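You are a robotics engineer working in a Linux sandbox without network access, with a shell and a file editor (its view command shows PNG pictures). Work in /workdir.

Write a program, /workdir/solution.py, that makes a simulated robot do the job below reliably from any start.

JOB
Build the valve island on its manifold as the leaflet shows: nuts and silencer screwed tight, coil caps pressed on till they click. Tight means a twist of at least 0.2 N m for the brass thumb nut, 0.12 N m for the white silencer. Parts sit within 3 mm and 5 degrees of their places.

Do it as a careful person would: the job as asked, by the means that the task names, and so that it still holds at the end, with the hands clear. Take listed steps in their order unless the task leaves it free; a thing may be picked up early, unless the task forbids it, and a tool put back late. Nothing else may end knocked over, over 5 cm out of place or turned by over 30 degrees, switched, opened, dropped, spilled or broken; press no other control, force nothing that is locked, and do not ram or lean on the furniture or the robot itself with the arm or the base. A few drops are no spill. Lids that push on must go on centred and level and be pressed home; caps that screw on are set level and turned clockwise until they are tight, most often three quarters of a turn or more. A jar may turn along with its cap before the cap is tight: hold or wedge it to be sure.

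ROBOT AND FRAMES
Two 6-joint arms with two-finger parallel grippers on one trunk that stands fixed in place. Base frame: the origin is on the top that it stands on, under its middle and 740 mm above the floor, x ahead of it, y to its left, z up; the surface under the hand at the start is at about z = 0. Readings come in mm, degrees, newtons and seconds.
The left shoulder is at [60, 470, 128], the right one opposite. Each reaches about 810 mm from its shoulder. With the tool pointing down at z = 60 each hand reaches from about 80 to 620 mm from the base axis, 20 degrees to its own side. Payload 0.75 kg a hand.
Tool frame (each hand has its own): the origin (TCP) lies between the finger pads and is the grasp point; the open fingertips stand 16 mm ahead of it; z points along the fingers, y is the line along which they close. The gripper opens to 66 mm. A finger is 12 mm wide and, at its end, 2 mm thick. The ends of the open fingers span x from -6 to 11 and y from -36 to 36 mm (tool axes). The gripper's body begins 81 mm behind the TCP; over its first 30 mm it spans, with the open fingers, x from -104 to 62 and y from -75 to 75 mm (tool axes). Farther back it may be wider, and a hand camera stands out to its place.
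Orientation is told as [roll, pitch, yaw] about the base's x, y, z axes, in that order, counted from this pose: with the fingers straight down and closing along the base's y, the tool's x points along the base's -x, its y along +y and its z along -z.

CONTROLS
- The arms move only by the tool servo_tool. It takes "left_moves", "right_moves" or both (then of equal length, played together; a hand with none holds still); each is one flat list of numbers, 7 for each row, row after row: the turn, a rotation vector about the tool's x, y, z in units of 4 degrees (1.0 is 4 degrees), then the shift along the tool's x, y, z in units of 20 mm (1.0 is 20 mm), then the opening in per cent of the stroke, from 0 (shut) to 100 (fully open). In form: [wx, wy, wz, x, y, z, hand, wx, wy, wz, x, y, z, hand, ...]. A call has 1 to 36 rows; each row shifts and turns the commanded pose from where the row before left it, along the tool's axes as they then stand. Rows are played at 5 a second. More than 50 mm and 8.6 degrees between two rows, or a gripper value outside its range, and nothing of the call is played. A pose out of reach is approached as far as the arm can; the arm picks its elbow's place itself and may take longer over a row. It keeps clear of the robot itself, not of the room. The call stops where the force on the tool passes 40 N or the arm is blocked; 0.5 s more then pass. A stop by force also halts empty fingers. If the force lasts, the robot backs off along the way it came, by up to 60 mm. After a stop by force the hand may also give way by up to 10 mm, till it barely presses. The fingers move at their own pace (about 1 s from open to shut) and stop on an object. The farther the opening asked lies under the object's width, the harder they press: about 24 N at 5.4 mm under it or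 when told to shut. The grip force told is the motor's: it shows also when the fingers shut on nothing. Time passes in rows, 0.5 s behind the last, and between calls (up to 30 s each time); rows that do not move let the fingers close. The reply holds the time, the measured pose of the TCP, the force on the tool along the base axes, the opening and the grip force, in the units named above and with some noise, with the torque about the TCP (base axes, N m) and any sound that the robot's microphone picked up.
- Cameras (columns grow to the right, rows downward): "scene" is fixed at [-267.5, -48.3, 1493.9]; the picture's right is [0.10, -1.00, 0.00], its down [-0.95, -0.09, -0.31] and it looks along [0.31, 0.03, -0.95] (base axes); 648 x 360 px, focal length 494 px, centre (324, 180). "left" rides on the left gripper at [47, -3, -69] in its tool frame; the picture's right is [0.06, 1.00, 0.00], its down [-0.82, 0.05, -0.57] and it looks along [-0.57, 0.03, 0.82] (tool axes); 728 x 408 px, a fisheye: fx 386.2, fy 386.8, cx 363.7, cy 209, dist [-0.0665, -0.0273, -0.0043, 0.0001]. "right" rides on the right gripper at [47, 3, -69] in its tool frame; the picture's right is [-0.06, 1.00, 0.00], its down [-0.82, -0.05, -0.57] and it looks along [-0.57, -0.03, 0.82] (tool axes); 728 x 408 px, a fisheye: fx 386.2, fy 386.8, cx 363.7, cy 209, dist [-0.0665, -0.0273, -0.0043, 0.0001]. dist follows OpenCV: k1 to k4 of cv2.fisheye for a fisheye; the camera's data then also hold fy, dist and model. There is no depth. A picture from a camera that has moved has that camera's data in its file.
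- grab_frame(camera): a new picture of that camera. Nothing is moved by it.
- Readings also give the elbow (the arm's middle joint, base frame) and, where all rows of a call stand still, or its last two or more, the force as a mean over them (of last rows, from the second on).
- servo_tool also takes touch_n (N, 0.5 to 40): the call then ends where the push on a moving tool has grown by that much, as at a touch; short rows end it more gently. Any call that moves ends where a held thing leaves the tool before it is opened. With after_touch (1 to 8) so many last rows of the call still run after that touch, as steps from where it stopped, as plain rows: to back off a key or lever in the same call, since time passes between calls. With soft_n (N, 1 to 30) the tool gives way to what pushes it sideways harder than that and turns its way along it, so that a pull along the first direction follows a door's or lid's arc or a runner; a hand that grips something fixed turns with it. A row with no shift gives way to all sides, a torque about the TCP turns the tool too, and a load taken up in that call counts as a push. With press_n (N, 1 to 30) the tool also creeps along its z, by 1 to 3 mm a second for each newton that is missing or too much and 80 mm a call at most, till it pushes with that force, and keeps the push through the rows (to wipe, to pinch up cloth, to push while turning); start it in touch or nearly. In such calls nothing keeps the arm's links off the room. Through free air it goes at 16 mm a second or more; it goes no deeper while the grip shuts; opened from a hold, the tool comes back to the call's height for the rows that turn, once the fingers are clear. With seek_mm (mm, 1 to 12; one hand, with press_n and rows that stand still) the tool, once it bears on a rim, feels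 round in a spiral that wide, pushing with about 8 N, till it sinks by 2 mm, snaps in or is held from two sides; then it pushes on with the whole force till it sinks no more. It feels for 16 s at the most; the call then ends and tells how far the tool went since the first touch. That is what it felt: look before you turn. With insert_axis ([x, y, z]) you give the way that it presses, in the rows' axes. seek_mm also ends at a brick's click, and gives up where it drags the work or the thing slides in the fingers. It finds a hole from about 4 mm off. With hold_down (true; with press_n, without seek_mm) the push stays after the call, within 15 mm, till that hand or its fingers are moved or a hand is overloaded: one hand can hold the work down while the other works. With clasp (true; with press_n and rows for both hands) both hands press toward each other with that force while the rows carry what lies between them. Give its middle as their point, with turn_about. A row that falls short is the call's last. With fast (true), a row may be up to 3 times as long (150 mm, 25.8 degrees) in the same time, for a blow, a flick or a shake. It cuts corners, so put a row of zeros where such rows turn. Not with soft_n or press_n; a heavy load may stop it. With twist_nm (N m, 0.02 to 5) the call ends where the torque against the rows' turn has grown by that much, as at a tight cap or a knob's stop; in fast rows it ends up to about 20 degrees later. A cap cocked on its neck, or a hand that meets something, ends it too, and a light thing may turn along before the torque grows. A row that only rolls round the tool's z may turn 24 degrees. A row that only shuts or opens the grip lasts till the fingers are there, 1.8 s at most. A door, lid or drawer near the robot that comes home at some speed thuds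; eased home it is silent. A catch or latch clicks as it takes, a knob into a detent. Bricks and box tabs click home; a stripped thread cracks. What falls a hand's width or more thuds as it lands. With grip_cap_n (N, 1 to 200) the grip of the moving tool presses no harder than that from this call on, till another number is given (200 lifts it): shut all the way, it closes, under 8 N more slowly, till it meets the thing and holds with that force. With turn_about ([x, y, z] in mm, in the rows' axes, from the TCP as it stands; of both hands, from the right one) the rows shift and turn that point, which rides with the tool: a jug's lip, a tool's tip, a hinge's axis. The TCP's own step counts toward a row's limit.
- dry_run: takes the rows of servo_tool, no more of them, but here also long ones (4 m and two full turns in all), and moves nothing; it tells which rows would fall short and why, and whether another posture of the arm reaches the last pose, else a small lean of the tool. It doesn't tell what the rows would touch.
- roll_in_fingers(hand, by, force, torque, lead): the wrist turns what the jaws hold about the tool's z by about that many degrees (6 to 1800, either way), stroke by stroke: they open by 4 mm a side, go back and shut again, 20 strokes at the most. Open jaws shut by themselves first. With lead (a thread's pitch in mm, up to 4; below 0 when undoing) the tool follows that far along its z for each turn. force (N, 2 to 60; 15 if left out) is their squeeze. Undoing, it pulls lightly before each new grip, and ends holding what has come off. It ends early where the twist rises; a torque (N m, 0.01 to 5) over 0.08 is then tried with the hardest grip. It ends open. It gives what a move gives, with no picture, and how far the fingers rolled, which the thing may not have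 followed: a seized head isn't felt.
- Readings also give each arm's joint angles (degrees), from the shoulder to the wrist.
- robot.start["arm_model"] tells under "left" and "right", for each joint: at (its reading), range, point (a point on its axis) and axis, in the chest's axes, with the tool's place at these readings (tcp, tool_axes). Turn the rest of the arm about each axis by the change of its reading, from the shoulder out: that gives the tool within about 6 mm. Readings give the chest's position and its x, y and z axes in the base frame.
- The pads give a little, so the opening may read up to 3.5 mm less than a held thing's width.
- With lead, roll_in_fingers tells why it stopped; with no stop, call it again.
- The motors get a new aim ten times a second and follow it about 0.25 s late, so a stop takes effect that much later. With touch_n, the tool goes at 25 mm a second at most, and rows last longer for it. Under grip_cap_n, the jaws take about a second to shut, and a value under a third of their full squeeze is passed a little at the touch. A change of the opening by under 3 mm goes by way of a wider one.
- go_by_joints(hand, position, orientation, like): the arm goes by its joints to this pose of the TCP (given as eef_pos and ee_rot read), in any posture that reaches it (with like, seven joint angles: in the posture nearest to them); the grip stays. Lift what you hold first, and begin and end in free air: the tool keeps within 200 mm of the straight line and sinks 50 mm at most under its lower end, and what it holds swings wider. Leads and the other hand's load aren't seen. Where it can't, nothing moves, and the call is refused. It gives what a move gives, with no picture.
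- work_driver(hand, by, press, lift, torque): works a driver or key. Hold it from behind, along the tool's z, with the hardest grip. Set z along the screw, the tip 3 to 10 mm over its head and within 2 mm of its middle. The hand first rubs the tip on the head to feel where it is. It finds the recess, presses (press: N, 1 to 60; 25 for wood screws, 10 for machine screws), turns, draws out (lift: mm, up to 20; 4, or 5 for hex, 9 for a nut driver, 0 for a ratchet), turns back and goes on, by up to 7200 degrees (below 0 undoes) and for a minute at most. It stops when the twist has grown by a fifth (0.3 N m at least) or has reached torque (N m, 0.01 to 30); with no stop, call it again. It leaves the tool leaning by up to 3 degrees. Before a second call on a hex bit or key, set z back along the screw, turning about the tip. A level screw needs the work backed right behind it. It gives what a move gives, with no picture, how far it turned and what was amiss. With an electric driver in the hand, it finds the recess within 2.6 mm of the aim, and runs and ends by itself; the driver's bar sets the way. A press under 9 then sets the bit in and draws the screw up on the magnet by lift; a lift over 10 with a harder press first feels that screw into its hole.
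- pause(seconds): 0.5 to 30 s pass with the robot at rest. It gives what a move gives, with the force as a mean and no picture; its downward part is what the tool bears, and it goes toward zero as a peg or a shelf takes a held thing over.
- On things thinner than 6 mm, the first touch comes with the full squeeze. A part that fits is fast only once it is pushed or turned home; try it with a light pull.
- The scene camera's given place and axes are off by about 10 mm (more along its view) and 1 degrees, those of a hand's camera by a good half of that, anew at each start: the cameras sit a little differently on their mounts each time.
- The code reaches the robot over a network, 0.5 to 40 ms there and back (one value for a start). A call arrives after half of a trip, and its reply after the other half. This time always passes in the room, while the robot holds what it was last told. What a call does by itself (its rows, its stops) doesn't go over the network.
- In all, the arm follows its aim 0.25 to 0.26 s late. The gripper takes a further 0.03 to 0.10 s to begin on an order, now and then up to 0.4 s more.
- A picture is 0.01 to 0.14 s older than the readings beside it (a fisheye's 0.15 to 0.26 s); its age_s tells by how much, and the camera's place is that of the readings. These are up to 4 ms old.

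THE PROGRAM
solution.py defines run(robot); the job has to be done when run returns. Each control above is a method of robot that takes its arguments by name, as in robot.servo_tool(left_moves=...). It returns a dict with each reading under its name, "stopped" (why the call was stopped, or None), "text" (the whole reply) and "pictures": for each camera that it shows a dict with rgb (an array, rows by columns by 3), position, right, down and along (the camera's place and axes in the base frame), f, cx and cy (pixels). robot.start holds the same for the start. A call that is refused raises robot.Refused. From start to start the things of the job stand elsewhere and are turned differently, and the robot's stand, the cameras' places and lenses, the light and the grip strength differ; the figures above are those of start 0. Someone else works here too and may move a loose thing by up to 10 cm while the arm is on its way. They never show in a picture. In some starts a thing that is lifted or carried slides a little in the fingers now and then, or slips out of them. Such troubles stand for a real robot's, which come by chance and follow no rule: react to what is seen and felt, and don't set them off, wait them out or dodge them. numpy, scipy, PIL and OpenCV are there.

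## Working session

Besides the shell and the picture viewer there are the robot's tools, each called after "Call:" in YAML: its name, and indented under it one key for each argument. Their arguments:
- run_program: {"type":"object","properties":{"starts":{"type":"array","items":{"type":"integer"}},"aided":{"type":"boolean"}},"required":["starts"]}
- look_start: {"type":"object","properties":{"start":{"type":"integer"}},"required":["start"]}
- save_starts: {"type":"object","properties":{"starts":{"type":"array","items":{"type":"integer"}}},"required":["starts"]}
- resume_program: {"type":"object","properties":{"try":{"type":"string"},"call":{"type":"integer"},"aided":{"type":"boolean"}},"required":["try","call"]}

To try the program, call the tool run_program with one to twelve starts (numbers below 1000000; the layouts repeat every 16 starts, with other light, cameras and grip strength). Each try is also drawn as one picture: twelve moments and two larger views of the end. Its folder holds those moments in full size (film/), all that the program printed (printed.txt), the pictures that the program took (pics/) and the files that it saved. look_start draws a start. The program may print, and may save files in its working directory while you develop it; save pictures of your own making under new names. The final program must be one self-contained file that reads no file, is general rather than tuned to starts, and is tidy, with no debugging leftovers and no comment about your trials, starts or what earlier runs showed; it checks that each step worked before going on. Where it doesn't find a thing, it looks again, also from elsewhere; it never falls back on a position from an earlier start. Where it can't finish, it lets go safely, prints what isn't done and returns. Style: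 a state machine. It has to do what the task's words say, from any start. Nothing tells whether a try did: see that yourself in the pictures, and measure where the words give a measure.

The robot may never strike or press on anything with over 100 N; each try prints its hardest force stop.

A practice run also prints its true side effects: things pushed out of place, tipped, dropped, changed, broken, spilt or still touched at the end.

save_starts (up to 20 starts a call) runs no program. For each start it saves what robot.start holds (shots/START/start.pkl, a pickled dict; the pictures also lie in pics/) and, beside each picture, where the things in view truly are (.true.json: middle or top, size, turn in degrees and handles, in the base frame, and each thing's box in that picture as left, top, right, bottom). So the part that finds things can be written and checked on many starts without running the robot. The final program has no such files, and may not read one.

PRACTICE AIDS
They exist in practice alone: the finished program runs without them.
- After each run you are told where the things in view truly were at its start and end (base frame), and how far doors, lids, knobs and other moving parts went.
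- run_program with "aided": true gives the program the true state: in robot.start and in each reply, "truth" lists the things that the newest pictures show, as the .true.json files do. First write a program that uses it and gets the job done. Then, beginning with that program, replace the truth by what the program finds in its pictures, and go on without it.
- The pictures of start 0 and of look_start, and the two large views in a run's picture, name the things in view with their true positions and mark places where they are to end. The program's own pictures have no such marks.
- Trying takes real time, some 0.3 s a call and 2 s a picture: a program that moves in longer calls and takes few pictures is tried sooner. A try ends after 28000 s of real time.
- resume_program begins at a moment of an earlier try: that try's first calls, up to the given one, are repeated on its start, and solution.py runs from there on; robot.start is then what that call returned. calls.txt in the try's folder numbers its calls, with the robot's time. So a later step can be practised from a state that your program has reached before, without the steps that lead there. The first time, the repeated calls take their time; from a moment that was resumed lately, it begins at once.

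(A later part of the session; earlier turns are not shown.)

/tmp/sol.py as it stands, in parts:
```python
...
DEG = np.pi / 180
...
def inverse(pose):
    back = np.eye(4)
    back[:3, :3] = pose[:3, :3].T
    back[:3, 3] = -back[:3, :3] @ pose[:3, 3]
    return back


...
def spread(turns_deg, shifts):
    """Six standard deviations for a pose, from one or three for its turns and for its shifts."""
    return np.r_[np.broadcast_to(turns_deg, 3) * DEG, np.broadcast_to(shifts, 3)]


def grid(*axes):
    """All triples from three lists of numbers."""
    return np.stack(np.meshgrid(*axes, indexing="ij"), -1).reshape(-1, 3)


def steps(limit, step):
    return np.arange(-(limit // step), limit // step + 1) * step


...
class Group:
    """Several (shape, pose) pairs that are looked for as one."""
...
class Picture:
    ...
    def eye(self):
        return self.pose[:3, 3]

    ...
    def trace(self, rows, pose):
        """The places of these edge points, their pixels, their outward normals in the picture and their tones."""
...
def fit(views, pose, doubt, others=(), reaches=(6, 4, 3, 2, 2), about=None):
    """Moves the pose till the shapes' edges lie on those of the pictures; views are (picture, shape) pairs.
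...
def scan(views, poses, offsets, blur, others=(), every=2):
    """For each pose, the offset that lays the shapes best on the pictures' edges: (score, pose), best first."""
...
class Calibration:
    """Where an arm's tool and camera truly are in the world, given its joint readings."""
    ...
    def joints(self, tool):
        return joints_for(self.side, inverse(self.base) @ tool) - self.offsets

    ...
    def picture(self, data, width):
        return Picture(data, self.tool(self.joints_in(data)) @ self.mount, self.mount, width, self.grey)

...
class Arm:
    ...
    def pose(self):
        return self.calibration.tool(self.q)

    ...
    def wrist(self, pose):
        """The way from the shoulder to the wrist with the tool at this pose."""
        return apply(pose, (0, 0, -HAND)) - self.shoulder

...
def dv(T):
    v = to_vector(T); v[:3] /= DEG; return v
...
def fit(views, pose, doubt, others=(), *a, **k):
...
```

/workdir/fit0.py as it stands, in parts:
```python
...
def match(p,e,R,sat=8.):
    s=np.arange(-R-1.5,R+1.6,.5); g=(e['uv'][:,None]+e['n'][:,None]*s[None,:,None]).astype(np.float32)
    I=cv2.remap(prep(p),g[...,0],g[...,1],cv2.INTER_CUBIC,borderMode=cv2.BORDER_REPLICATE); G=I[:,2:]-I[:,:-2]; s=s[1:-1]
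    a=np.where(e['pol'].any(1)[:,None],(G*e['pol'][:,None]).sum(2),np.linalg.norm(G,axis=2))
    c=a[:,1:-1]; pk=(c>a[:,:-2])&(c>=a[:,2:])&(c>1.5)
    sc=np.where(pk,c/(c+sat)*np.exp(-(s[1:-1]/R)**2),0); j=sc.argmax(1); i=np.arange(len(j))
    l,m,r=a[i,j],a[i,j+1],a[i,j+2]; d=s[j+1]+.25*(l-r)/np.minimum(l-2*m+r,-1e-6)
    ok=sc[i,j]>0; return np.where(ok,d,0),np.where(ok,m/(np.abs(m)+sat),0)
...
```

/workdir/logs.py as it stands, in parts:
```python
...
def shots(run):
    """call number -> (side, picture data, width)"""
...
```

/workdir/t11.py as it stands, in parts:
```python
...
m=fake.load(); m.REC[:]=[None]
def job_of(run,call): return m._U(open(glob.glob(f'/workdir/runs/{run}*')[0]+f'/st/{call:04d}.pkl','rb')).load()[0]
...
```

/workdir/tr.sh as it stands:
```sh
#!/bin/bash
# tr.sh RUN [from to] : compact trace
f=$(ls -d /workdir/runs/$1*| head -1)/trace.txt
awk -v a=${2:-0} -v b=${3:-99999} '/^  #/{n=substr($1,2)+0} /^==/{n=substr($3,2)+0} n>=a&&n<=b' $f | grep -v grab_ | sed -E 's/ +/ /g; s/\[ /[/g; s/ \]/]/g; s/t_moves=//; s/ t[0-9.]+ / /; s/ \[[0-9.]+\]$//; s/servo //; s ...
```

```bash
cd /workdir && W=190 ./tr.sh 025_start28 186 216 | grep -v "fit silencer s0\.[0-5]" | tail -50; grep -E "^==|^!!|DROP" runs/025_start29/trace.txt | cut -c1-120 | awk '!/== (approach|pick|choose)/' | tail -n +3
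```

```text
 fit shape s0.42 n239 at [169.64 -2.36 -0.93 -66.46] tilt 69.6 d [-1.41 -0.6 -0.01 -1.23 -0.43 1.14]
 fit shape s0.44 n352 at [172.11 -32.8 -19.97 -130.21] tilt 41.0 d [0.17 -3.35 -0.23 2.49 0.27 0.15]
 fit shape s0.48 n333 at [179.03 -45.59 -29.79 154.25] tilt 29.3 d [-0.83 2.38 0.47 -1.45 -0.16 1.05]
 fit shape s0.47 n342 at [180.58 -70.2 -11.62 129.27] tilt 51.8 d [-0.62 0.69 0.03 0.07 -0.74 -0.37]
 fit shape s0.41 n206 at [170.91 -8.9 -2.78 -126.11] tilt 69.1 d [1.32 -0.03 -0. -2.56 -0.48 2.2]
== choose @186 silencer[27. -120.] part [151.27 -109.2 8.83 123.15]
 #187 dry_r r 12 ['every row is in reach']
== approach @187 silencer[27. -120.] part [151.27 -109.2 8.83 123.15]
 #188 r 2 [50.6 -134.7 128.4] e[1. 0.3 -1.1] w66.0 g0.1 F[-1.5, -1.6, -0.2] T-0.00
 #189 r 13 [92. -144.4 54.4] e[-0.6 -0.1 1.1] w66.0 g0.1 F[0.4, 0.6, 2.3] T-0.06
 fit silencer s0.80 n233 at [150.29 -106.51 7.86 116.18] tilt 89.3 d [0.47 0.97 -0. -0.94 0.27 -0.33]
== pick @190 silencer[27. -120.] part [150.29 -106.51 7.86 116.18]
 #191 r 2 [91.9 -144.7 53.9] e[-0.7 -0.4 0.7] w66.0 g0.1 F[1.8, 0.3, 2.7] T-0.04
 #192 r 3 [113.5 -128.3 57.6] e[-1. -0. -0.8] w41.0 g0.0 F[-5.4, -4.3, -0.8] T0.08
 #193 r 8 [115.8 -129.5 45.3] e[1.3 -1.2 -0.] w41.0 g0.0 F[-0.7, -0.8, 2.3] T-0.05
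 #194 r 9 [115. -128.5 46.] e[0.6 -0.2 0.6] w41.0 g0.1 F[0.5, -0.3, 3.1] T-0.04
 landed [114.45 -128.25 45.36] [-0.04 0.08 0.13 -0.65 -0.48 -0.27] sag [-0.02 1.01 0.43 -0.14 0.19 0.27]
 #195 r 8 [114.4 -128.2 20.3] e[-0.1 0. -0.1] w41.0 g0.0 F[0.5, 0.9, 1.7] T-0.03
 #196 r 4 p_cap_n=200 [113.1 -127.6 19.7] e[-1.3 0.6 -0.6] w21.4 g22.7 F[0.6, 1.5, 0.6] T0.05
 #197 r 6 [114.2 -129.6 43.9] e[-0.2 -1.4 -1.4] w21.4 g22.8 F[0.6, 0.8, -4.0] T0.07
== mount @197 silencer[27. -120.] part [150.29 -106.51 7.86 116.18]
 #198 r 24 [26.6 -131.1 90.8] e[-0.4 0.3 1.] w21.4 g23.1 F[-0.3, 0.5, 1.9] T0.06
 fit silencer s0.61 n141 at [26.29 -121.44 48.65 -89.79] tilt 0.5 d [-0.2 -0.37 -0. 1.1 -0.02 0.61]
 fit silencer s0.63 n141 at [26.28 -121.45 48.76 -89.79] tilt 0.5 d [-0.26 -0.31 0. 0.55 -0.03 0.29]
 fit group s0.20 n183 at [-0.08 -0.32 -0.02 -0.] tilt 0.0 d [0.01 -0. -0. -0.08 -0.32 -0.02]
 #200 r 8 [27.1 -131.6 77.1] e[0.3 -0.7 0.4] w21.4 g23.1 F[1.3, 0.4, 2.1] T0.04
 #201 r 9 [27.5 -131.6 77.] e[0.7 -0.7 0.3] w21.4 g23.2 F[1.9, -0.3, 2.9] T0.06
 #202 r 9 [27.9 -131.6 76.5] e[1.1 -0.7 -0.1] w21.4 g22.9 F[1.4, 0.3, 3.4] T0.07
 #203 r 9 [27.6 -131.3 76.5] e[0.8 -0.4 -0.1] w21.4 g22.8 F[0.9, 0.2, 1.4] T0.03
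 landed [26.78 -130.91 76.67] [0.01 0.04 0.14 -0.32 0.8 -0.22] sag [0. 0.81 0.58 -0.12 -0.03 -0.17]
 #204 r 3 [27.9 -130.3 72.6] e[1.1 0.6 2.9] w21.4 g22.6 F[1.2, 0.1, 5.7] T0.03
 #205 r 3 [28.7 -129. 72.4] e[1.9 1.9 8.3] w21.3 g23.3 F[-0.6, -1.7, 9.1] T0.00
 fit silencer s0.77 n142 at [28.44 -118.41 29.52 -90.06] tilt 1.0 d [0.24 -0.04 0. 0.11 -0.08 -0.46]
 fit silencer s0.77 n142 at [28.44 -118.41 29.52 -90.06] tilt 1.0 d [0.24 -0.04 0. 0.11 -0.08 -0.46]
 fit group s0.24 n220 at [-0.03 -0.1 -0.06 0.] tilt 0.0 d [0.01 0. 0. -0.03 -0.1 -0.06]
 #207 r 1 [28.8 -129. 72.7] e[0.1 -0. 0.3] w21.3 g23.3 F[-0.9, 0.2, 0.0] T0.03
 #208 r 3 [28.8 -129.2 72.8] e[0.1 -0.1 0.4] w30.6 g0.1 F[0.6, 0.0, -0.3] T-0.03
== screw @208 silencer[27. -120.] part [28.82 -117.82 29.94 -90.15]
 #209 r 3 [28.9 -129.1 72.9] e[0.2 -0. 0.5] w34.4 g0.0 F[-0.1, 0.4, -0.5] T-0.05
 #210 r 31 [25.9 -121. 79.1] e[0.4 -0.7 -1.9] w34.4 g0.0 F[-6.0, -6.8, -1.6] T-0.05
 #211 r 12 [26.7 -120.8 79.2] e[1.2 -0.5 -1.8] w34.4 g0.0 F[0.4, 0.1, 1.3] T-0.03
 #212 r 8 [26.8 -120.7 76.6] e[1.3 -0.4 -0.4] w34.4 g0.0 F[1.0, 1.3, 2.6] T-0.01
 #213 r 9 [27.2 -120.7 76.7] e[1.6 -0.4 -0.3] w34.4 g0.0 F[1.6, 1.3, 3.0] T-0.02
 landed [25.53 -120.31 77.] [0.05 -0.24 0.22 1.53 0.73 0.32] sag [0. 0.89 0.48 -0.08 -0. -0.23]
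 #214 r 3 p_cap_n=24 [26.5 -120.9 76.] e[1. -0.6 -1.] w0.2 g18.1 F[2.3, 1.0, 1.9] T-0.00
!! screw Trouble('the fingers missed the silencer')
== recover @214 silencer[27. -120.] part [28.82 -117.82 29.94 -90.15]
 #215 r 3 [26.9 -121. 75.2] e[1.4 -0.7 -1.8] w8.2 g0.0 F[0.9, 1.3, 2.0] T0.01
 #216 r 8 [26.6 -122. 115.8] e[1.1 -1.7 -1.2] w8.2 g0.0 F[0.0, 0.0, -3.3] T-0.01
== check @216 silencer[27. -120.] part [28.82 -117.82 29.94 -90.15]
== mount @112 real 311 cpu 80 seal plate[ 0. 72.] part [ 62.07 239.36  13.86   3.39]
== check @121 real 322 cpu 80 seal plate[ 0. 72.] part [ 0.66 71.79 34.89 -0.04]
== put_down @133 real 334 cpu 82 seal plate[  0. -72.] part [ 60.32 287.64  14.    -1.11]
== mount @153 real 359 cpu 85 seal plate[  0. -72.] part [-185.59   78.75   -2.46  -90.27]
== check @162 real 371 cpu 85 seal plate[  0. -72.] part [  0.03 -71.42  31.88 179.85]
== mount @175 real 389 cpu 88 blue valve[ 0. 72.] part [-82.28 220.42   1.56  18.67]
DROP 312.8 blue valve [-2.87 69.17 55.31  0.24]
!!  mount Trouble('injected: the held thing left the tool')
== recover @179 real 396 cpu 89 blue valve[ 0. 72.] part [-82.28 220.42   1.56  18.67]
== check @181 real 398 cpu 89 blue valve[ 0. 72.] part [-3.45 68.75 56.02  0.14]
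== put_down @194 real 414 cpu 91 blue valve[  0. -72.] part [-82.56 303.13   2.16  28.79]
DROP 344.5 blue valve [-187.24   79.     13.68  -90.16]
!!  put_down Trouble('injected: the held thing left the tool')
== recover @198 real 420 cpu 92 blue valve[  0. -72.] part [-82.56 303.13   2.16  28.79]
== search @200 real 422 cpu 92 blue valve[  0. -72.] part [-187.57   80.3     0.    -90.15]
== mount @225 real 461 cpu 101 blue valve[  0. -72.] part [-186.47   81.02   -0.7   -90.96]
== check @233 real 471 cpu 102 blue valve[  0. -72.] part [  0.83 -72.2   36.    -0.17]
== mount @253 real 506 cpu 109 clamp bar[-22.   0.] part [-124.93   -0.07    5.88   90.08]
DROP 457.0 clamp bar [-19.62   1.47 100.89  90.08]
!!  mount Trouble('injected: the held thing left the tool')
== recover @255 real 509 cpu 110 clamp bar[-22.   0.] part [-124.93   -0.07    5.88   90.08]
== check @257 real 511 cpu 110 clamp bar[-22.   0.] part [-19.62   1.47 100.99  90.08]
== search @264 real 521 cpu 111 clamp bar[-22.   0.] part [-19.62   1.47 100.99  90.08]
== search @284 real 620 cpu 147 clamp bar[-22.   0.] part [ 4.37 -1.51 57.46 90.1 ]
== mount @319 real 732 cpu 183 clamp bar[-22.   0.] part [ 4.3  -1.12 57.58 90.05]
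== check @329 real 742 cpu 183 clamp bar[-22.   0.] part [-22.32  -0.18  58.25  90.1 ]
== mount @342 real 762 cpu 187 brass nut[-22. 120.] part [-224.68 -107.29   -2.43   -0.  ]
DROP 672.3 brass nut [-223.81 -106.58   20.16    0.35]
!!  mount Trouble('injected: the held thing left the tool')
== recover @344 real 764 cpu 188 brass nut[-22. 120.] part [-224.68 -107.29   -2.43   -0.  ]
== search @346 real 766 cpu 188 brass nut[-22. 120.] part [-223.81 -106.58    0.      0.35]
== mount @372 real 810 cpu 196 brass nut[-22. 120.] part [-222.47 -106.53   -1.92    0.35]
== screw @380 real 823 cpu 197 brass nut[-22. 120.] part [-21.56 119.24  71.5   90.36]
== tighten @428 real 905 cpu 198 brass nut[-22. 120.] part [-21.56 119.24  71.5   90.36]
== check @446 real 926 cpu 198 brass nut[-22. 120.] part [-21.56 119.24  71.5   90.36]
== mount @459 real 941 cpu 202 brass nut[ -22. -120.] part [  72.25 -253.06   -0.18    0.  ]
DROP 926.7 brass nut [ -22.76 -120.3    86.43   -0.08]
!!  mount Trouble('injected: the held thing left the tool')
== recover @463 real 947 cpu 202 brass nut[ -22. -120.] part [  72.25 -253.06   -0.18    0.  ]
== check @465 real 949 cpu 202 brass nut[ -22. -120.] part [ -21.24 -118.96   88.18   -0.47]
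== screw @468 real 952 cpu 203 brass nut[ -22. -120.] part [ -22.12 -119.68   71.94    0.  ]
== tighten @515 real 1043 cpu 204 brass nut[ -22. -120.] part [ -22.12 -119.68   71.94    0.  ]
== check @524 real 1052 cpu 204 brass nut[ -22. -120.] part [ -22.12 -119.68   71.94    0.  ]
== mount @536 real 1078 cpu 209 silencer[  27. -120.] part [-172.38  -45.91   -1.98    0.  ]
DROP 1130.2 silencer [  28.83 -120.19   34.52   -0.11]
!!  mount Trouble('injected: the held thing left the tool')
== recover @540 real 1086 cpu 210 silencer[  27. -120.] part [-172.38  -45.91   -1.98    0.  ]
== put_down @541 real 1087 cpu 210 silencer[  27. -120.] part [-172.38  -45.91   -1.98    0.  ]
== mount @557 real 1107 cpu 214 silencer[  27. -120.] part [ -72.76 -151.77   -0.11   30.07]
== screw @564 real 1115 cpu 215 silencer[  27. -120.] part [  27.15 -120.     28.33   -0.12]
== tighten @585 real 1151 cpu 216 silencer[  27. -120.] part [  27.15 -120.     28.33   -0.12]
== check @593 real 1157 cpu 216 silencer[  27. -120.] part [  27.15 -120.     28.33   -0.12]
== finish @594 real 1159 cpu 216  part 
```

```bash
cd /workdir && ls runs/025_start28/dbg | tr '\n' ' ' | cut -c1-400; cat show.py
```

```text
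0016.jpg 0019.jpg 0022.jpg 0025.jpg 0028.jpg 0031.jpg 0034.jpg 0042.jpg 0045.jpg 0048.jpg 0051.jpg 0054.jpg 0057.jpg 0060.jpg 0144.jpg 0156.jpg 0159.jpg 0162.jpg 0174.jpg 0186.jpg 0190.jpg 0199.jpg 0206.jpg 0217.jpg 0220.jpg 0224.jpg 0236.jpg 0248.jpg 0252.jpg 0262.jpg 0299.jpg 0305.jpg 0313.jpg 0320.jpg 0324.jpg 0334.jpg 0341.jpg 0347.jpg 0369.jpg 0375.jpg 0383.jpg 0395.jpg 0399.jpg 0410.jpg 0413
import sys,glob,cv2,numpy as np
run=glob.glob(f'/workdir/runs/{sys.argv[1]}*')[0]; ims=[]
sc=float(sys.argv[2]); 
for n in sys.argv[3:]:
    f=glob.glob(f'{run}/dbg/{int(n):04d}.jpg') if n[0]!='p' else glob.glob(f'{run}/pics/{int(n[1:]):03d}_*.png')
    im=cv2.imread(f[0]); im=cv2.resize(im,(int(728*sc),int(408*sc)),interpolation=cv2.INTER_AREA); ims.append(im)
k=max(1,int(1500//(728*sc)))
while len(ims)%k: ims.append(ims[0]*0)
cv2.imwrite('/workdir/v/a.png',np.vstack([np.hstack(ims[i:i+k]) for i in range(0,len(ims),k)]))
```

```bash
cd /workdir && python3 show.py 025_start28 1 199 206 217 252
```

```text
(no output)
```

View /workdir/v/a.png

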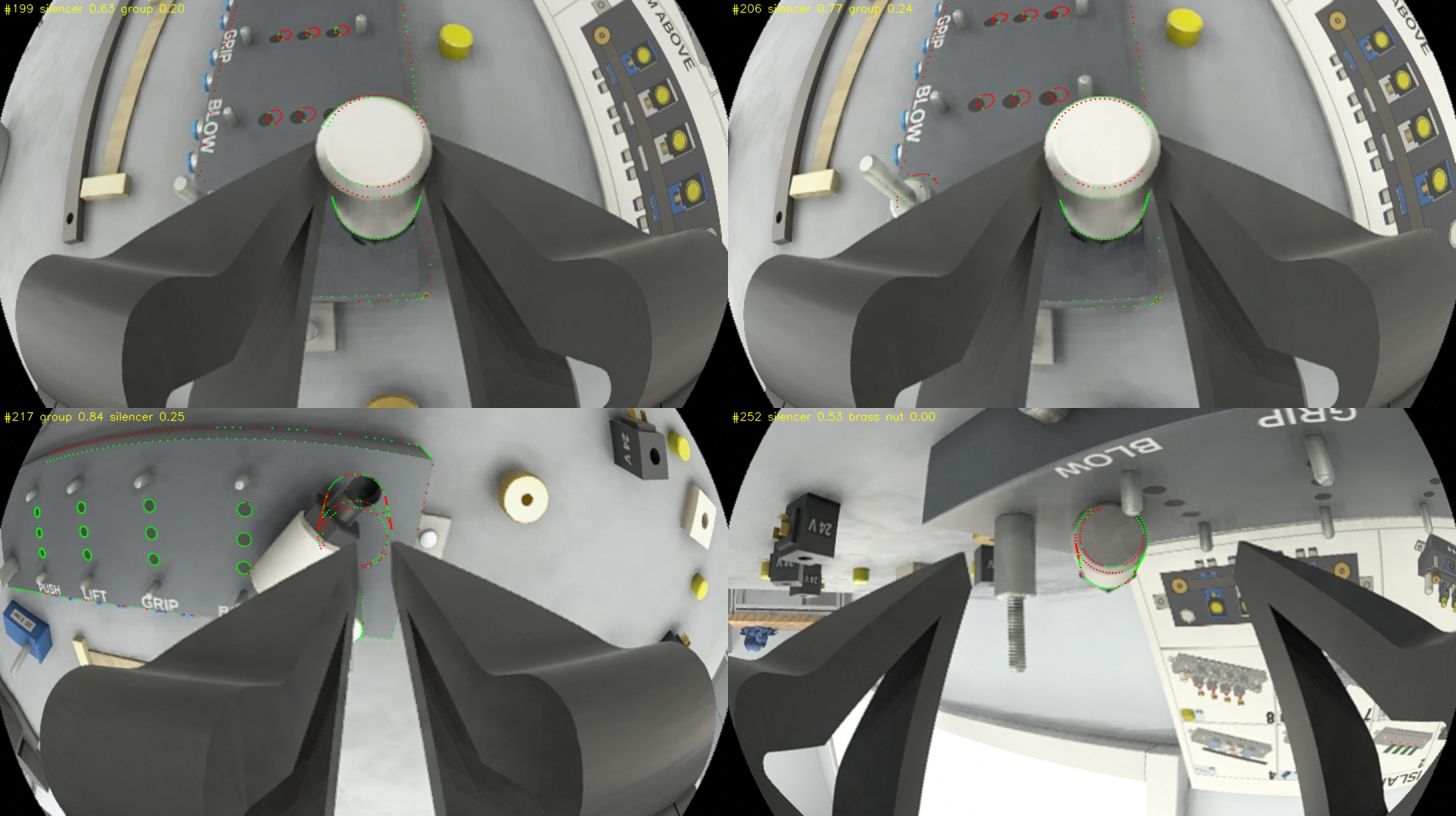

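```bash
cd /workdir && python3 - <<'E'
import glob,re,numpy as np,collections
S=collections.defaultdict(list); H=collections.defaultdict(list)
for f in sorted(glob.glob('runs/02[2-5]_*/trace.txt')):
    st=k=None; n=0; prev=None
    for l in open(f):
        x=re.match(r'== (\w+) @(\d+) real \d+ cpu \d+ ([a-z ]*)',l)
        if x: st,k=x[1],x[3].strip()
        if l.startswith('  #'): n=int(l.split()[0][1:])
        x=re.match(r'\s+fit ([a-z ]+) s([\d.]+) n(\d+).* d \[(.*)\]',l)
        if x and x[1]=='group':
            S[st,k].append(float(x[2]))
            if float(x[2])<.5: print(f[5:16],n,st,k,x[2],x[3],x[4])
for k,v in sorted(S.items()): print(k,len(v),np.percentile(v,[0,5,50,100]).round(2))
E
```

```text
022_start36 261 mount silver valve 0.49 1099 -0.11  0.06  0.05 -0.27 -0.98 -0.57
022_start54 299 mount blue valve 0.24 1455  0.02 -0.01  0.06  0.46 -0.69 -0.6 
023_start12 329 mount clamp bar 0.42 705 -0.05  0.01 -0.09 -0.36  0.99  0.01
023_start70 124 check seal plate 0.47 325 -0.07 -0.02  0.07  0.36 -0.64  0.67
023_start70 392 mount silver valve 0.30 1232 -0.09 -0.01 -0.05  0.98 -0.3   0.18
023_start70 399 mount silver valve 0.33 1250 -0.1  -0.03 -0.11  0.77 -0.27  0.46
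024_start26 286 mount silver valve 0.28 901 -0.02  0.01  0.01  0.58  0.53  0.37
024_start26 293 check silver valve 0.46 905  0.12  0.02  0.05  1.07 -0.96 -0.04
024_start26 323 mount silver valve 0.28 886  0.   -0.01 -0.02 -0.19 -0.76 -0.16
024_start39 670 mount silencer 0.43 509  0.01  0.04 -0.06 -0.19  0.25 -0.11
025_start10 303 mount blue valve 0.24 1150 -0.   -0.02 -0.03 -0.6   0.16 -0.  
025_start10 344 check clamp bar 0.48 784 -0.01  0.01 -0.02  0.44 -0.78  0.76
025_start28 199 mount silencer 0.20 183  0.01 -0.   -0.   -0.08 -0.32 -0.02
025_start28 206 mount silencer 0.24 220  0.01  0.    0.   -0.03 -0.1  -0.06
025_start28 262 mount silencer 0.22 294  0.    0.   -0.02 -0.06 -0.61  0.04
('check', 'blue valve') 33 [0.5  0.52 0.78 0.88]
('check', 'brass nut') 30 [0.55 0.58 0.76 0.89]
('check', 'clamp bar') 20 [0.48 0.51 0.72 0.94]
('check', 'coil') 49 [0.57 0.59 0.72 0.83]
('check', 'coil cap') 61 [0.52 0.56 0.69 0.82]
('check', 'seal plate') 78 [0.47 0.78 0.87 0.96]
('check', 'silencer') 19 [0.62 0.63 0.76 0.93]
('check', 'silver valve') 27 [0.46 0.72 0.78 0.89]
('mount', 'blue valve') 35 [0.24 0.44 0.78 0.9 ]
('mount', 'brass nut') 26 [0.56 0.57 0.72 0.79]
('mount', 'clamp bar') 15 [0.42 0.49 0.75 0.9 ]
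('mount', 'coil') 49 [0.6  0.63 0.75 0.91]
('mount', 'coil cap') 43 [0.57 0.59 0.7  0.83]
('mount', 'seal plate') 76 [0.74 0.78 0.86 0.98]
('mount', 'silencer') 17 [0.2  0.22 0.67 0.85]
('mount', 'silver valve') 44 [0.28 0.3  0.78 0.9 ]
```

```bash
cd /workdir && cat logs.py; cat > t49.py <<'E'
from t11 import *
import time
C=[('022_start54',299),('023_start12',329),('023_start70',392),('023_start70',399),('024_start26',286),('024_start26',323),('024_start39',670),('025_start102',303),('025_start102',344),('025_start28',199),('025_start28',262),('022_start36',261)]
ims=[]
for run,n in C:
    sts=sorted(int(s[-8:-4]) for s in glob.glob(f'runs/{run}/st/*.pkl')); job=job_of(run,max(s for s in sts if s<n))
    h,d,w=shots(run)[n]; cal=job.arm.calibration; p=m.Calibration.picture(cal,d,w)
    island=m.Group([(m.MANIFOLD,np.eye(4))]+[(q.kind.shape,q.pose) for q in job.parts if q.mounted])
    tool=p.pose@inverse(cal.mount); others=[(job.part.kind.shape,tool@inverse(job.grip) if job.grip is not None else job.seat)]
    V=[(p,island)]; t=time.time()
    a=m.fit(V,np.eye(4),spread(.1,(.6,.6,.3)),others,reaches=(5,4,3,2,2))
    s=m.scan(V,[np.eye(4)],grid(steps(6,1),steps(6,1),steps(4,1)),2.5,others,every=3)[0][1]
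    b=m.fit(V,s,spread(.3,1.5),others,reaches=(5,4,3,2,2))
    c=m.fit(V,np.eye(4),spread(.5,4),others,reaches=(14,12,10,8,6,4,3,2,2))
    print(run,n,h,f'{a.support:.2f}',m.dv(a.pose),f'{b.support:.2f}',m.dv(b.pose),f'{c.support:.2f}',m.dv(c.pose),round(np.linalg.norm(job.arm.wrist(tool))),(cal.joints(tool)/DEG).round(),f'{time.time()-t:.1f}')
E
python3 t49.py
```

```text
import pickle,glob,sys,numpy as np
sys.path.insert(0,'/workdir/src')
from a_geometry import *
np.set_printoptions(precision=2,suppress=True,linewidth=220)
def log(run):
    f=open(glob.glob(f'/workdir/runs/{run}*')[0]+'/log.pks','rb'); L=[]
    while True:
        try: L.append(pickle.load(f))
        except EOFError: return L
import cv2,json
def shots(run):
    """call number -> (side, picture data, width)"""
    d=glob.glob(f'/workdir/runs/{run}*')[0]; F=sorted(f for f in glob.glob(d+'/pics/*.png')); out={}; w={}
    J={f:json.load(open(f[:-3]+'json')) for f in F}; used=set()
    for n,name,kw,r,A in log(run):
        for h in SHOULDERS: w[h]=r.get(h+'_width',w.get(h))
        if name=='grab_frame' and kw['camera']!='scene':
            h=kw['camera']; p=dict(r['pictures'][h])
            c=[f for f in F if f not in used and f.endswith(h+'.png') and '/000_' not in f and np.abs(np.array(J[f].get('position',J[f].get('pos',[0,0,0])))-p['position']).max()<.11]
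            if c: used.add(c[0]); p['rgb']=cv2.imread(c[0])[...,::-1].copy(); out[n]=h,p,w[h]
    return outTraceback (most recent call last):
  File "/workdir/t49.py", line 11, in <module>
    a=m.fit(V,np.eye(4),spread(.1,(.6,.6,.3)),others,reaches=(5,4,3,2,2))
  File "/tmp/sol.py", line 2068, in fit
    LOG(f"    fit {nameof(sh)} s{f.support:.2f} n{f.points} at {xyh(f.pose)} tilt {tilt(f.pose) / DEG:.1f} d {dv(inverse(pose) @ f.pose)}")
    ~~~^^^^^^^^^^^^^^^^^^^^^^^^^^^^^^^^^^^^^^^^^^^^^^^^^^^^^^^^^^^^^^^^^^^^^^^^^^^^^^^^^^^^^^^^^^^^^^^^^^^^^^^^^^^^^^^^^^^^^^^^^^^^^^^^^^^^
  File "/tmp/sol.py", line 2036, in LOG
    if REC: REC[0].t.write(' '.join(map(str, a)) + '\n')
            ^^^^^^^^
AttributeError: 'NoneType' object has no attribute 't'
```

```bash
cd /workdir && sed -i 's/^C=\[/m.QUIET[0]=1\nC=[/' t49.py && python3 t49.py
```

```text
022_start54 299 left 0.24 [ 0.02 -0.01  0.06  0.46 -0.69 -0.6 ] 0.78 [-0.04  0.01 -0.18  1.73 -1.21 -1.61] 0.78 [-0.04  0.01 -0.19  1.72 -1.21 -1.61] 576 [-64.  47.  47.  16.  80. 115.] 0.6
023_start12 329 left 0.43 [-0.05  0.01 -0.09 -0.36  0.99  0.02] 0.83 [ 0.36  0.28 -0.34 -0.88  1.67 -2.27] 0.84 [ 0.49  0.5  -0.32 -1.1   1.79 -2.15] 521 [-55.  28.  72.  -2.  71.  36.] 0.6
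023_start70 392 left 0.30 [-0.09 -0.01 -0.04  1.   -0.29  0.18] 0.63 [ 0.09  0.06 -0.02  1.31 -1.67 -0.64] 0.61 [ 0.16 -0.18 -0.14  1.55 -1.65 -0.67] 548 [-59.  39.  62.   7.  74. 121.] 0.7
023_start70 399 left 0.32 [-0.1  -0.02 -0.11  0.78 -0.27  0.45] 0.65 [-0.02  0.01 -0.08  0.99 -1.48 -0.74] 0.65 [ 0.07 -0.21 -0.18  1.27 -1.46 -0.74] 546 [-59.  39.  63.   7.  73. 121.] 0.5
024_start26 286 left 0.28 [-0.02  0.01  0.01  0.58  0.53  0.37] 0.82 [ 0.   -0.1   0.13  1.72 -1.71  0.15] 0.82 [ 0.01 -0.11  0.12  1.73 -1.71  0.15] 561 [-69.  41.  56.  -1.  80. 113.] 0.5
024_start26 323 left 0.28 [ 0.   -0.01 -0.02 -0.19 -0.76 -0.16] 0.75 [ 0.3  -0.16  0.17  0.44  0.78 -4.3 ] 0.73 [-0.1   0.01  0.03  0.19  0.99 -4.08] 588 [-75.  51.  40.  14.  83. -74.] 0.6
024_start39 670 right 0.43 [ 0.01  0.04 -0.06 -0.18  0.26 -0.12] 0.39 [-0.06 -0.06  0.14  0.29 -0.33 -3.28] 0.44 [-0.06  0.4  -0.14 -0.32  0.28 -0.17] 482 [49. 21. 86.  3. 74. 48.] 0.3
025_start102 303 left 0.24 [-0.   -0.02 -0.03 -0.6   0.16 -0.  ] 0.75 [ 0.11 -0.01 -0.29  2.46 -1.46 -1.24] 0.76 [ 0.13 -0.01 -0.31  2.46 -1.45 -1.23] 576 [-65.  46.  47.  16.  80. 115.] 0.6
025_start102 344 left 0.48 [-0.01  0.01 -0.02  0.44 -0.78  0.76] 0.74 [ 0.18  0.19 -0.08  2.72 -0.    1.8 ] 0.58 [ 0.3   0.2   0.11 -0.34  0.2   1.96] 516 [-55.  29.  74.  -5.  68.  39.] 0.5
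025_start28 199 right 0.23 [ 0.01 -0.   -0.   -0.12 -0.33 -0.01] 0.49 [-0.11 -0.04  0.   -3.61 -2.11  0.65] 0.79 [ 0.01 -0.15  0.17 -4.63 -0.18 -2.18] 412 [ 31.  20. 105.  77.  46.  71.] 0.2
025_start28 262 right 0.22 [ 0.    0.   -0.02 -0.06 -0.61  0.04] 0.78 [-0.02 -0.03  0.12 -2.11 -1.34 -2.75] 0.79 [-0.   -0.02  0.13 -2.15 -1.3  -2.8 ] 570 [ 34.  46.  51.  40. 100.  64.] 0.2
022_start36 261 left 0.49 [-0.11  0.06  0.05 -0.27 -0.98 -0.57] 0.80 [ 0.51  0.32  0.1  -0.05  1.38 -3.4 ] 0.83 [ 0.54  0.52  0.11 -0.12  1.38 -3.38] 578 [-63.  47.  46.  14.  80. -66.] 0.7
```

```bash
cd /workdir && python3 - <<'E'
import glob,re,numpy as np,collections
B={}
for f in sorted(glob.glob('runs/02[3-5]_*/trace.txt')):
    st=k=None; n=0
    for l in open(f):
        x=re.match(r'== (\w+) @(\d+) real \d+ cpu \d+ ([a-z ]*)',l)
        if x: st,k=x[1],x[3].strip()
        if l.startswith('  #'): n=int(l.split()[0][1:])
        x=re.match(r'\s+fit ([a-z ]+) s([\d.]+) n(\d+).* d \[(.*)\]',l)
        if x and x[1]==k and st in('mount','put_down','check','approach'):
            key=(st,k,f.split('/')[1],n); B[key]=max(B.get(key,0),float(x[2]))
S=collections.defaultdict(list)
for (st,k,r,n),s in B.items(): S[st,k].append((s,r,n))
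for k,v in sorted(S.items()):
    v.sort(); print(k,len(v),np.percentile([a[0] for a in v],[0,10,50,100]).round(2),[f'{r[:3]}_{r[9:]}#{n}:{s}' for s,r,n in v[:4] if s<.55])
E
```

```text
('approach', 'blue valve') 35 [0.54 0.83 0.89 0.95] ['024_39#242:0.54']
('approach', 'brass nut') 25 [0.66 0.8  0.92 0.99] []
('approach', 'clamp bar') 19 [0.24 0.46 0.76 0.92] ['024_39#483:0.24', '024_13#365:0.43', '024_26#387:0.47']
('approach', 'coil') 79 [0.   0.44 0.85 0.98] ['023_14#692:0', '024_15#719:0', '025_102#597:0.02', '024_86#860:0.25']
('approach', 'coil cap') 50 [0.   0.82 0.9  1.  ] ['025_30#292:0', '024_24#991:0.17', '024_39#982:0.51']
('approach', 'seal plate') 74 [0.28 0.94 0.96 0.99] ['023_26#230:0.28']
('approach', 'silencer') 16 [0.53 0.7  0.78 0.82] ['025_28#252:0.53']
('approach', 'silver valve') 42 [0.26 0.57 0.84 0.97] ['023_70#583:0.26', '023_70#497:0.3', '023_70#411:0.45']
('check', 'blue valve') 25 [0.22 0.54 0.89 0.96] ['024_39#351:0.22', '024_39#354:0.36', '024_39#357:0.39']
('check', 'brass nut') 22 [0.19 0.31 0.77 0.88] ['024_24#606:0.19', '024_24#612:0.22', '024_24#609:0.26']
('check', 'clamp bar') 15 [0.23 0.29 0.83 0.96] ['024_24#551:0.23', '025_29#258:0.28', '024_24#554:0.31', '025_29#261:0.32']
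('check', 'coil') 34 [0.14 0.59 0.78 0.87] ['024_24#856:0.14', '024_24#850:0.16', '024_24#853:0.18']
('check', 'coil cap') 49 [0.1  0.15 0.83 0.96] ['024_24#971:0.1', '024_24#968:0.11', '024_39#1139:0.11', '024_39#1066:0.14']
('check', 'seal plate') 60 [0.12 0.2  0.99 1.  ] ['024_24#150:0.12', '025_27#125:0.13', '024_24#144:0.15', '025_27#119:0.17']
('check', 'silencer') 15 [0.16 0.24 0.78 0.83] ['025_28#156:0.16', '025_28#162:0.23', '025_28#217:0.25', '025_28#220:0.29']
('check', 'silver valve') 19 [0.53 0.81 0.84 0.95] ['024_39#304:0.53']
('mount', 'blue valve') 26 [0.76 0.78 0.86 0.94] []
('mount', 'brass nut') 18 [0.62 0.73 0.86 0.93] []
('mount', 'clamp bar') 11 [0.85 0.87 0.93 0.98] []
('mount', 'coil') 32 [0.59 0.66 0.74 0.87] []
('mount', 'coil cap') 31 [0.7  0.82 0.91 0.97] []
('mount', 'seal plate') 56 [0.89 0.9  0.95 1.  ] []
('mount', 'silencer') 13 [0.63 0.63 0.68 0.81] []
('mount', 'silver valve') 35 [0.42 0.45 0.76 0.93] ['023_70#385:0.42', '023_70#389:0.42', '023_70#356:0.43', '023_70#392:0.45']
('put_down', 'blue valve') 7 [0.8  0.81 0.86 0.93] []
('put_down', 'brass nut') 1 [0.87 0.87 0.87 0.87] []
('put_down', 'coil') 12 [0.59 0.72 0.81 0.91] []
('put_down', 'coil cap') 1 [0.9 0.9 0.9 0.9] []
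('put_down', 'seal plate') 13 [0.88 0.88 0.93 0.97] []
('put_down', 'silencer') 2 [0.58 0.59 0.64 0.71] []
('put_down', 'silver valve') 8 [0.45 0.49 0.77 0.89] ['023_70#362:0.45', '023_70#403:0.51']
```

```bash
cd /workdir && grep -E "^==|^!!|DROP" runs/023_start70/trace.txt | cut -c1-130 | awk '/@3[0-9][0-9]|@4[0-9][0-9]/ || /^!!/' | head -40; python3 show.py 023_start70 0.68 356 362 385 392 403 411
```

```text
!!  mount Trouble('stopped in row 13 (left hand): the held thing left the tool; the commanded pose is now the measured one')
== choose @304 real 600 cpu 94 silver valve[  0. -24.] part 
== approach @305 real 605 cpu 94 silver valve[  0. -24.] part [-49.59 296.3   -0.24  59.2 ]
== choose @310 real 612 cpu 94 silver valve[  0. -24.] part [ -48.67  298.01   -5.67 -119.99]
== approach @311 real 613 cpu 95 silver valve[  0. -24.] part [ -48.67  298.01   -5.67 -119.99]
== choose @314 real 621 cpu 96 silver valve[  0. -24.] part [-49.8  293.37  -6.62  59.91]
== approach @315 real 622 cpu 96 silver valve[  0. -24.] part [-49.8  293.37  -6.62  59.91]
== choose @318 real 629 cpu 97 silver valve[  0. -24.] part [ -48.61  298.32   -5.96 -120.08]
== approach @319 real 630 cpu 97 silver valve[  0. -24.] part [ -48.61  298.32   -5.96 -120.08]
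== choose @322 real 638 cpu 98 silver valve[  0. -24.] part [-49.76 293.77  -7.86  59.92]
== approach @323 real 639 cpu 99 silver valve[  0. -24.] part [-49.76 293.77  -7.86  59.92]
== pick @326 real 646 cpu 100 silver valve[  0. -24.] part [-49.45 299.08  -6.53  60.12]
== mount @332 real 652 cpu 100 silver valve[  0. -24.] part [-49.45 299.08  -6.53  60.12]
!!  mount Trouble('the silver valve does not go on')
== recover @359 real 739 cpu 103 silver valve[  0. -24.] part [-49.45 299.08  -6.53  60.12]
== put_down @360 real 740 cpu 104 silver valve[  0. -24.] part [-49.45 299.08  -6.53  60.12]
== choose @366 real 751 cpu 105 silver valve[  0. -24.] part [-33.4  215.32   0.    -0.02]
== approach @367 real 751 cpu 105 silver valve[  0. -24.] part [-33.4  215.32   0.    -0.02]
== choose @370 real 755 cpu 106 silver valve[  0. -24.] part [ -30.68  215.64   -5.57 -179.57]
== approach @371 real 756 cpu 106 silver valve[  0. -24.] part [ -30.68  215.64   -5.57 -179.57]
== pick @374 real 759 cpu 107 silver valve[  0. -24.] part [ -31.68  215.86   -6.22 -179.65]
== mount @380 real 766 cpu 107 silver valve[  0. -24.] part [ -31.68  215.86   -6.22 -179.65]
!!  mount Trouble('the silver valve does not go on')
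== recover @400 real 849 cpu 111 silver valve[  0. -24.] part [ -31.68  215.86   -6.22 -179.65]
== put_down @401 real 851 cpu 111 silver valve[  0. -24.] part [ -31.68  215.86   -6.22 -179.65]
== choose @407 real 866 cpu 112 silver valve[  0. -24.] part [-29.93 213.94   0.    -0.34]
== approach @408 real 867 cpu 113 silver valve[  0. -24.] part [-29.93 213.94   0.    -0.34]
== search @411 real 875 cpu 114 silver valve[  0. -24.] part [-29.93 213.94   0.    -0.34]
== survey @423 real 899 cpu 119 silver valve[  0. -24.] part 
== choose @493 real 1033 cpu 147 silver valve[  0. -24.] part 
== approach @494 real 1040 cpu 147 silver valve[  0. -24.] part [-18.82 248.79  -0.03 178.02]
== search @497 real 1046 cpu 148 silver valve[  0. -24.] part [-18.82 248.79  -0.03 178.02]
```

View /workdir/v/a.png

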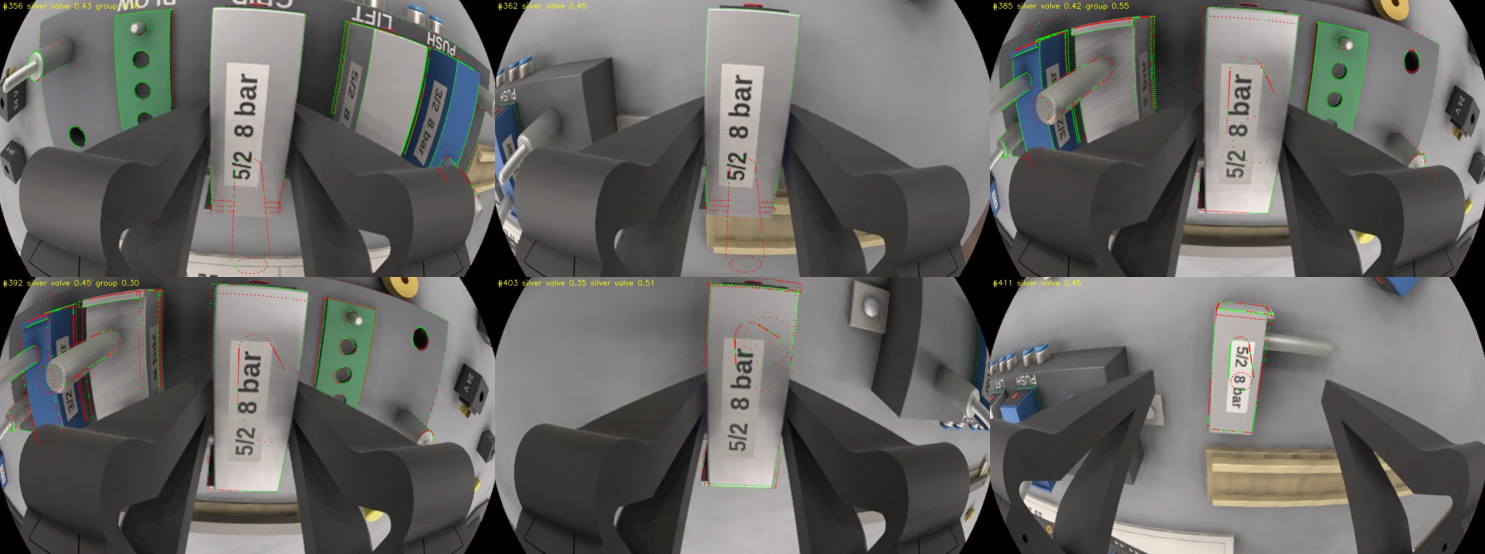

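```bash
cd /workdir && grep -E "^==|^!!" runs/025_start42/trace.txt | cut -c1-130 | grep -B3 -A6 '^!!' | head -70; grep -n "out of reach" runs/025_start42/trace.txt | cut -c1-400
```

```text
== choose @597 real 1015 cpu 131 coil[17. 24.] part 
== approach @598 real 1016 cpu 131 coil[17. 24.] part [ -63.41 -340.68   -2.28  124.37]
== pick @601 real 1023 cpu 133 coil[17. 24.] part [ -62.59 -340.14   -0.71  124.92]
!!  pick FellShort('the right arm fell short')
== recover @604 real 1025 cpu 133 coil[17. 24.] part [ -62.59 -340.14   -0.71  124.92]
== search @606 real 1026 cpu 133 coil[17. 24.] part [ -62.59 -340.14   -0.71  124.92]
== choose @618 real 1065 cpu 144 coil[17. 24.] part [ -62.37 -339.92   -0.04  125.08]
== approach @629 real 1071 cpu 145 coil[17. 24.] part [-272.8  -248.19   -0.81  176.77]
== pick @632 real 1078 cpu 146 coil[17. 24.] part [-273.77 -245.15    0.32  178.17]
== mount @639 real 1084 cpu 147 coil[17. 24.] part [-273.77 -245.15    0.32  178.17]
--
== choose @653 real 1110 cpu 150 coil[ 17. -24.] part 
== approach @654 real 1111 cpu 150 coil[ 17. -24.] part [ -62.37 -339.92   -0.04  125.08]
== pick @657 real 1115 cpu 151 coil[ 17. -24.] part [ -62.49 -340.19   -0.62  125.16]
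!!  pick FellShort('the right arm fell short')
== recover @660 real 1117 cpu 152 coil[ 17. -24.] part [ -62.49 -340.19   -0.62  125.16]
== search @662 real 1119 cpu 152 coil[ 17. -24.] part [ -62.49 -340.19   -0.62  125.16]
== choose @674 real 1144 cpu 162 coil[ 17. -24.] part [ -62.43 -339.89   -0.21  124.64]
== approach @685 real 1151 cpu 163 coil[ 17. -24.] part [  10.74 -381.89   -2.45   78.36]
== pick @688 real 1156 cpu 164 coil[ 17. -24.] part [  11.05 -381.09   -0.74   77.6 ]
== mount @694 real 1162 cpu 164 coil[ 17. -24.] part [  11.05 -381.09   -0.74   77.6 ]
--
== choose @708 real 1187 cpu 167 coil[ 17. -72.] part 
== approach @710 real 1188 cpu 167 coil[ 17. -72.] part [ -62.43 -339.89   -0.21  124.64]
== pick @713 real 1194 cpu 169 coil[ 17. -72.] part [ -62.24 -339.86   -0.69  125.  ]
!!  pick FellShort('the right arm fell short')
== recover @716 real 1196 cpu 169 coil[ 17. -72.] part [ -62.24 -339.86   -0.69  125.  ]
== search @718 real 1198 cpu 169 coil[ 17. -72.] part [ -62.24 -339.86   -0.69  125.  ]
== choose @730 real 1225 cpu 179 coil[ 17. -72.] part [ -62.31 -339.96   -0.18  125.03]
== approach @741 real 1235 cpu 182 coil[ 17. -72.] part [ -62.31 -339.96   -0.18  125.03]
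== pick @744 real 1240 cpu 183 coil[ 17. -72.] part [ -62.53 -339.78   -0.88  125.26]
== put_down @750 real 1245 cpu 183 coil[ 17. -72.] part [ -62.53 -339.78   -0.88  125.26]
976:  #603 servo r t_moves=3 [ -63.7 -337.1   70.7] e[ 1.2 -0.3  7.4] w41.9 g0.1 F[0.4, -0.2, 2.9] T0.07 t1173.4 ["right hand out of reach, approached as far as the arm can: row 2 (row 2: the arm would meet the robot's body; short by 6.0 mm and 0.0 degrees)"] [0.5]
1104:  #659 servo r t_moves=3 [ -58.5 -343.6   67.1] e[ 1.7 -0.2  3.7] w41.8 g0.0 F[-0.2, 0.4, 2.1] T-0.02 t1263.5 ["right hand out of reach, approached as far as the arm can: row 2 (row 2: the arm would meet the robot's body; short by 4.0 mm and 0.0 degrees)"] [0.4]
1234:  #715 servo r t_moves=3 [ -63.4 -335.7   68.5] e[1.1 0.8 5.2] w42.1 g0.1 F[-0.4, -0.4, 2.1] T-0.01 t1343.0 ["right hand out of reach, approached as far as the arm can: row 2 (row 2: the arm would meet the robot's body; short by 5.0 mm and 0.0 degrees)"] [0.5]
```

```bash
cd /workdir && W=250 ./tr.sh 025_start42 597 604 | grep -v " fit "; W=250 ./tr.sh 025_start42 730 752 | grep -v " fit "; grep dry_r runs/025_start42/trace.txt | cut -c1-260 | sed -n '14,20p'
```

```text
== choose @597 coil[17. 24.] part 
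 #598 dry_r r 12 ['every row is in reach']
== approach @598 coil[17. 24.] part [-63.41 -340.68 -2.28 124.37]
 #599 r 2 [22.5 73.1 126.2] e[0.2 0.3 0.2] w33.9 g0.2 F[-0.2, -0.6, -3.4] T0.04
 #600 r 20 [-53.3 -352.4 95.6] e[1.1 1.5 3.9] w65.8 g0.0 F[-0.1, -0.1, 3.3] T-0.01
== pick @601 coil[17. 24.] part [-62.59 -340.14 -0.71 124.92]
 #602 r 2 [-53.5 -352.6 95.3] e[0.9 1.3 3.6] w65.8 g0.1 F[0.6, 0.5, 2.1] T0.00
 #603 r 3 [-63.7 -337.1 70.7] e[1.2 -0.3 7.4] w41.9 g0.1 F[0.4, -0.2, 2.9] T0.07 ["right hand out of reach, approached as far as the arm can: row 2 (row 2: the arm would meet the robot's body; short by 6.0 mm and 0.0 degrees)"]
 #604 go_by r [-63.2 -337.6 71.] e[0.5 -0.5 0.3] w41.9 g0.0 F[0.6, 1.4, -2.8] T0.02
!! pick FellShort('the right arm fell short')
== recover @604 coil[17. 24.] part [-62.59 -340.14 -0.71 124.92]
== choose @730 coil[17. -72.] part [-62.31 -339.96 -0.18 125.03]
 #731 dry_r r 12 ["right hand would fall short: row 11, 12 (row 11: the arm would meet the robot's body; short by 21.0 mm and 0.0 degrees; no clear posture reaches the last pose from here; it does with the tool turned by [-18.0, 24.0, -1.0] degrees a
 #732 dry_r r 12 ["right hand would fall short: row 11, 12 (row 11: the arm would meet the robot's body; short by 22.0 mm and 0.0 degrees; no clear posture reaches the last pose from here; it does with the tool turned by [-17.0, 23.0, -8.0] degrees a
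 #733 dry_r r 12 ["right hand would fall short: row 11, 12 (row 11: the arm would meet the robot's body; short by 21.0 mm and 0.0 degrees; no clear posture reaches the last pose from here; it does with the tool turned by [-18.0, 23.0, 6.0] degrees ab
 #734 dry_r r 12 ["right hand would fall short: row 11, 12 (row 11: the arm would meet the robot's body; short by 22.0 mm and 0.0 degrees; no clear posture reaches the last pose from here; it does with the tool turned by [-30.0, 4.0, -2.0] degrees ab
 #735 dry_r r 12 ["right hand would fall short: row 11, 12 (row 11: the arm would meet the robot's body; short by 23.0 mm and 0.0 degrees; no clear posture reaches the last pose from here; it does with the tool turned by [-18.0, 23.0, 6.0] degrees ab
 #736 dry_r r 12 ["right hand would fall short: row 11, 12 (row 11: the arm would meet the robot's body; short by 23.0 mm and 0.0 degrees; no clear posture reaches the last pose from here; it does with the tool turned by [-29.0, 3.0, -6.0] degrees ab
 #737 dry_r r 12 ["right hand would fall short: row 11, 12 (row 11: the arm would meet the robot's body; short by 23.0 mm and 0.0 degrees; no clear posture reaches the last pose from here; it does with the tool turned by [-8.0, 11.0, 7.0] degrees abo
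 #738 dry_r r 12 ["right hand would fall short: row 11, 12 (row 11: the arm would meet the robot's body; short by 27.0 mm and 0.0 degrees; no clear posture reaches the last pose from here; it does with the tool turned by [-8.0, 11.0, 7.0] degrees abo
 #739 dry_r r 12 ["right hand would fall short: row 11, 12 (row 11: the arm would meet the robot's body; short by 24.0 mm and 0.0 degrees; no clear posture reaches the last pose from here; it does with the tool turned by [-7.0, 9.0, 10.0] degrees abo
 #740 dry_r r 12 ["right hand would fall short: row 11, 12 (row 11: the arm would meet the robot's body; short by 22.0 mm and 0.0 degrees; no clear posture reaches the last pose from here; it does with the tool turned by [-12.0, -2.0, 9.0] degrees ab
 #741 dry_r r 12 ['every row is in reach']
== approach @741 coil[17. -72.] part [-62.31 -339.96 -0.18 125.03]
 #742 r 2 [-61.9 -329.5 218.4] e[1.8 -0.2 1.8] w66.0 g0.0 F[-1.5, 0.6, -1.1] T-0.00
 #743 r 10 [-74.9 -348.8 86.8] e[0.5 0.4 2.] w66.0 g0.1 F[0.1, -0.7, 2.8] T-0.04
== pick @744 coil[17. -72.] part [-62.53 -339.78 -0.88 125.26]
 #745 r 2 [-75.2 -348.9 86.5] e[0.2 0.3 1.7] w66.0 g0.1 F[0.1, -0.1, 2.4] T-0.01
 #746 r 3 [-59.8 -337.9 64.3] e[-0.5 -0.4 1.2] w46.1 g0.1 F[0.7, -0.4, 2.4] T-0.03
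 #747 r 8 [-59.3 -337.5 49.6] e[-0. -0.1 -0.5] w46.1 g0.0 F[0.1, -0.2, 2.2] T-0.03
 landed [-59.26 -337.47 50.12] [-0.2 0.08 0.12 0.04 -0.05 0.49] sag [0.04 0.6 0.22 -0.02 0.38 -0.11]
 #748 r 4 [-58.5 -337.7 39.] e[0.7 -0.2 -0.2] w46.1 g0.1 F[0.7, -1.0, 4.7] T-0.01
 #749 r 4 p_cap_n=200 [-58.2 -337.8 39.4] e[0.3 -0.1 0.4] w31.3 g25.7 F[2.7, 1.3, -0.5] T0.01
 #750 r 6 [-58.4 -338.8 64.8] e[0.2 -1.1 0.8] w31.3 g25.6 F[0.7, 0.0, -4.7] T0.01
== put_down @750 coil[17. -72.] part [-62.53 -339.78 -0.88 125.26]
 #751 r 21 [-25.6 -229.9 62.3] e[0.5 -1.2 -2.9] w31.3 g25.6 F[-2.7, -3.5, -1.6] T-0.04
  #445 dry_r r t_moves=12  ['every row is in reach'] [0.8]
  #524 dry_r r t_moves=12  ['every row is in reach'] [0.8]
  #572 dry_r r t_moves=12  ['every row is in reach'] [0.6]
  #598 dry_r r t_moves=12  ['every row is in reach'] [0.6]
  #619 dry_r r t_moves=12  ["right hand would fall short: row 11, 12 (row 11: the arm would meet the robot's body; short by 20.0 mm and 0.0 degrees; no clear posture reaches the last pose from here; it does with the tool turned by [-18.0, 24.0, -1.0] degrees a
  #620 dry_r r t_moves=12  ["right hand would fall short: row 11, 12 (row 11: the arm would meet the robot's body; short by 23.0 mm and 0.0 degrees; no clear posture reaches the last pose from here; it does with the tool turned by [-17.0, 23.0, -8.0] degrees a
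  #621 dry_r r t_moves=12  ["right hand would fall short: row 11, 12 (row 11: the arm would meet the robot's body; short by 21.0 mm and 0.0 degrees; no clear posture reaches the last pose from here; it does with the tool turned by [-18.0, 23.0, 6.0] degrees ab
```

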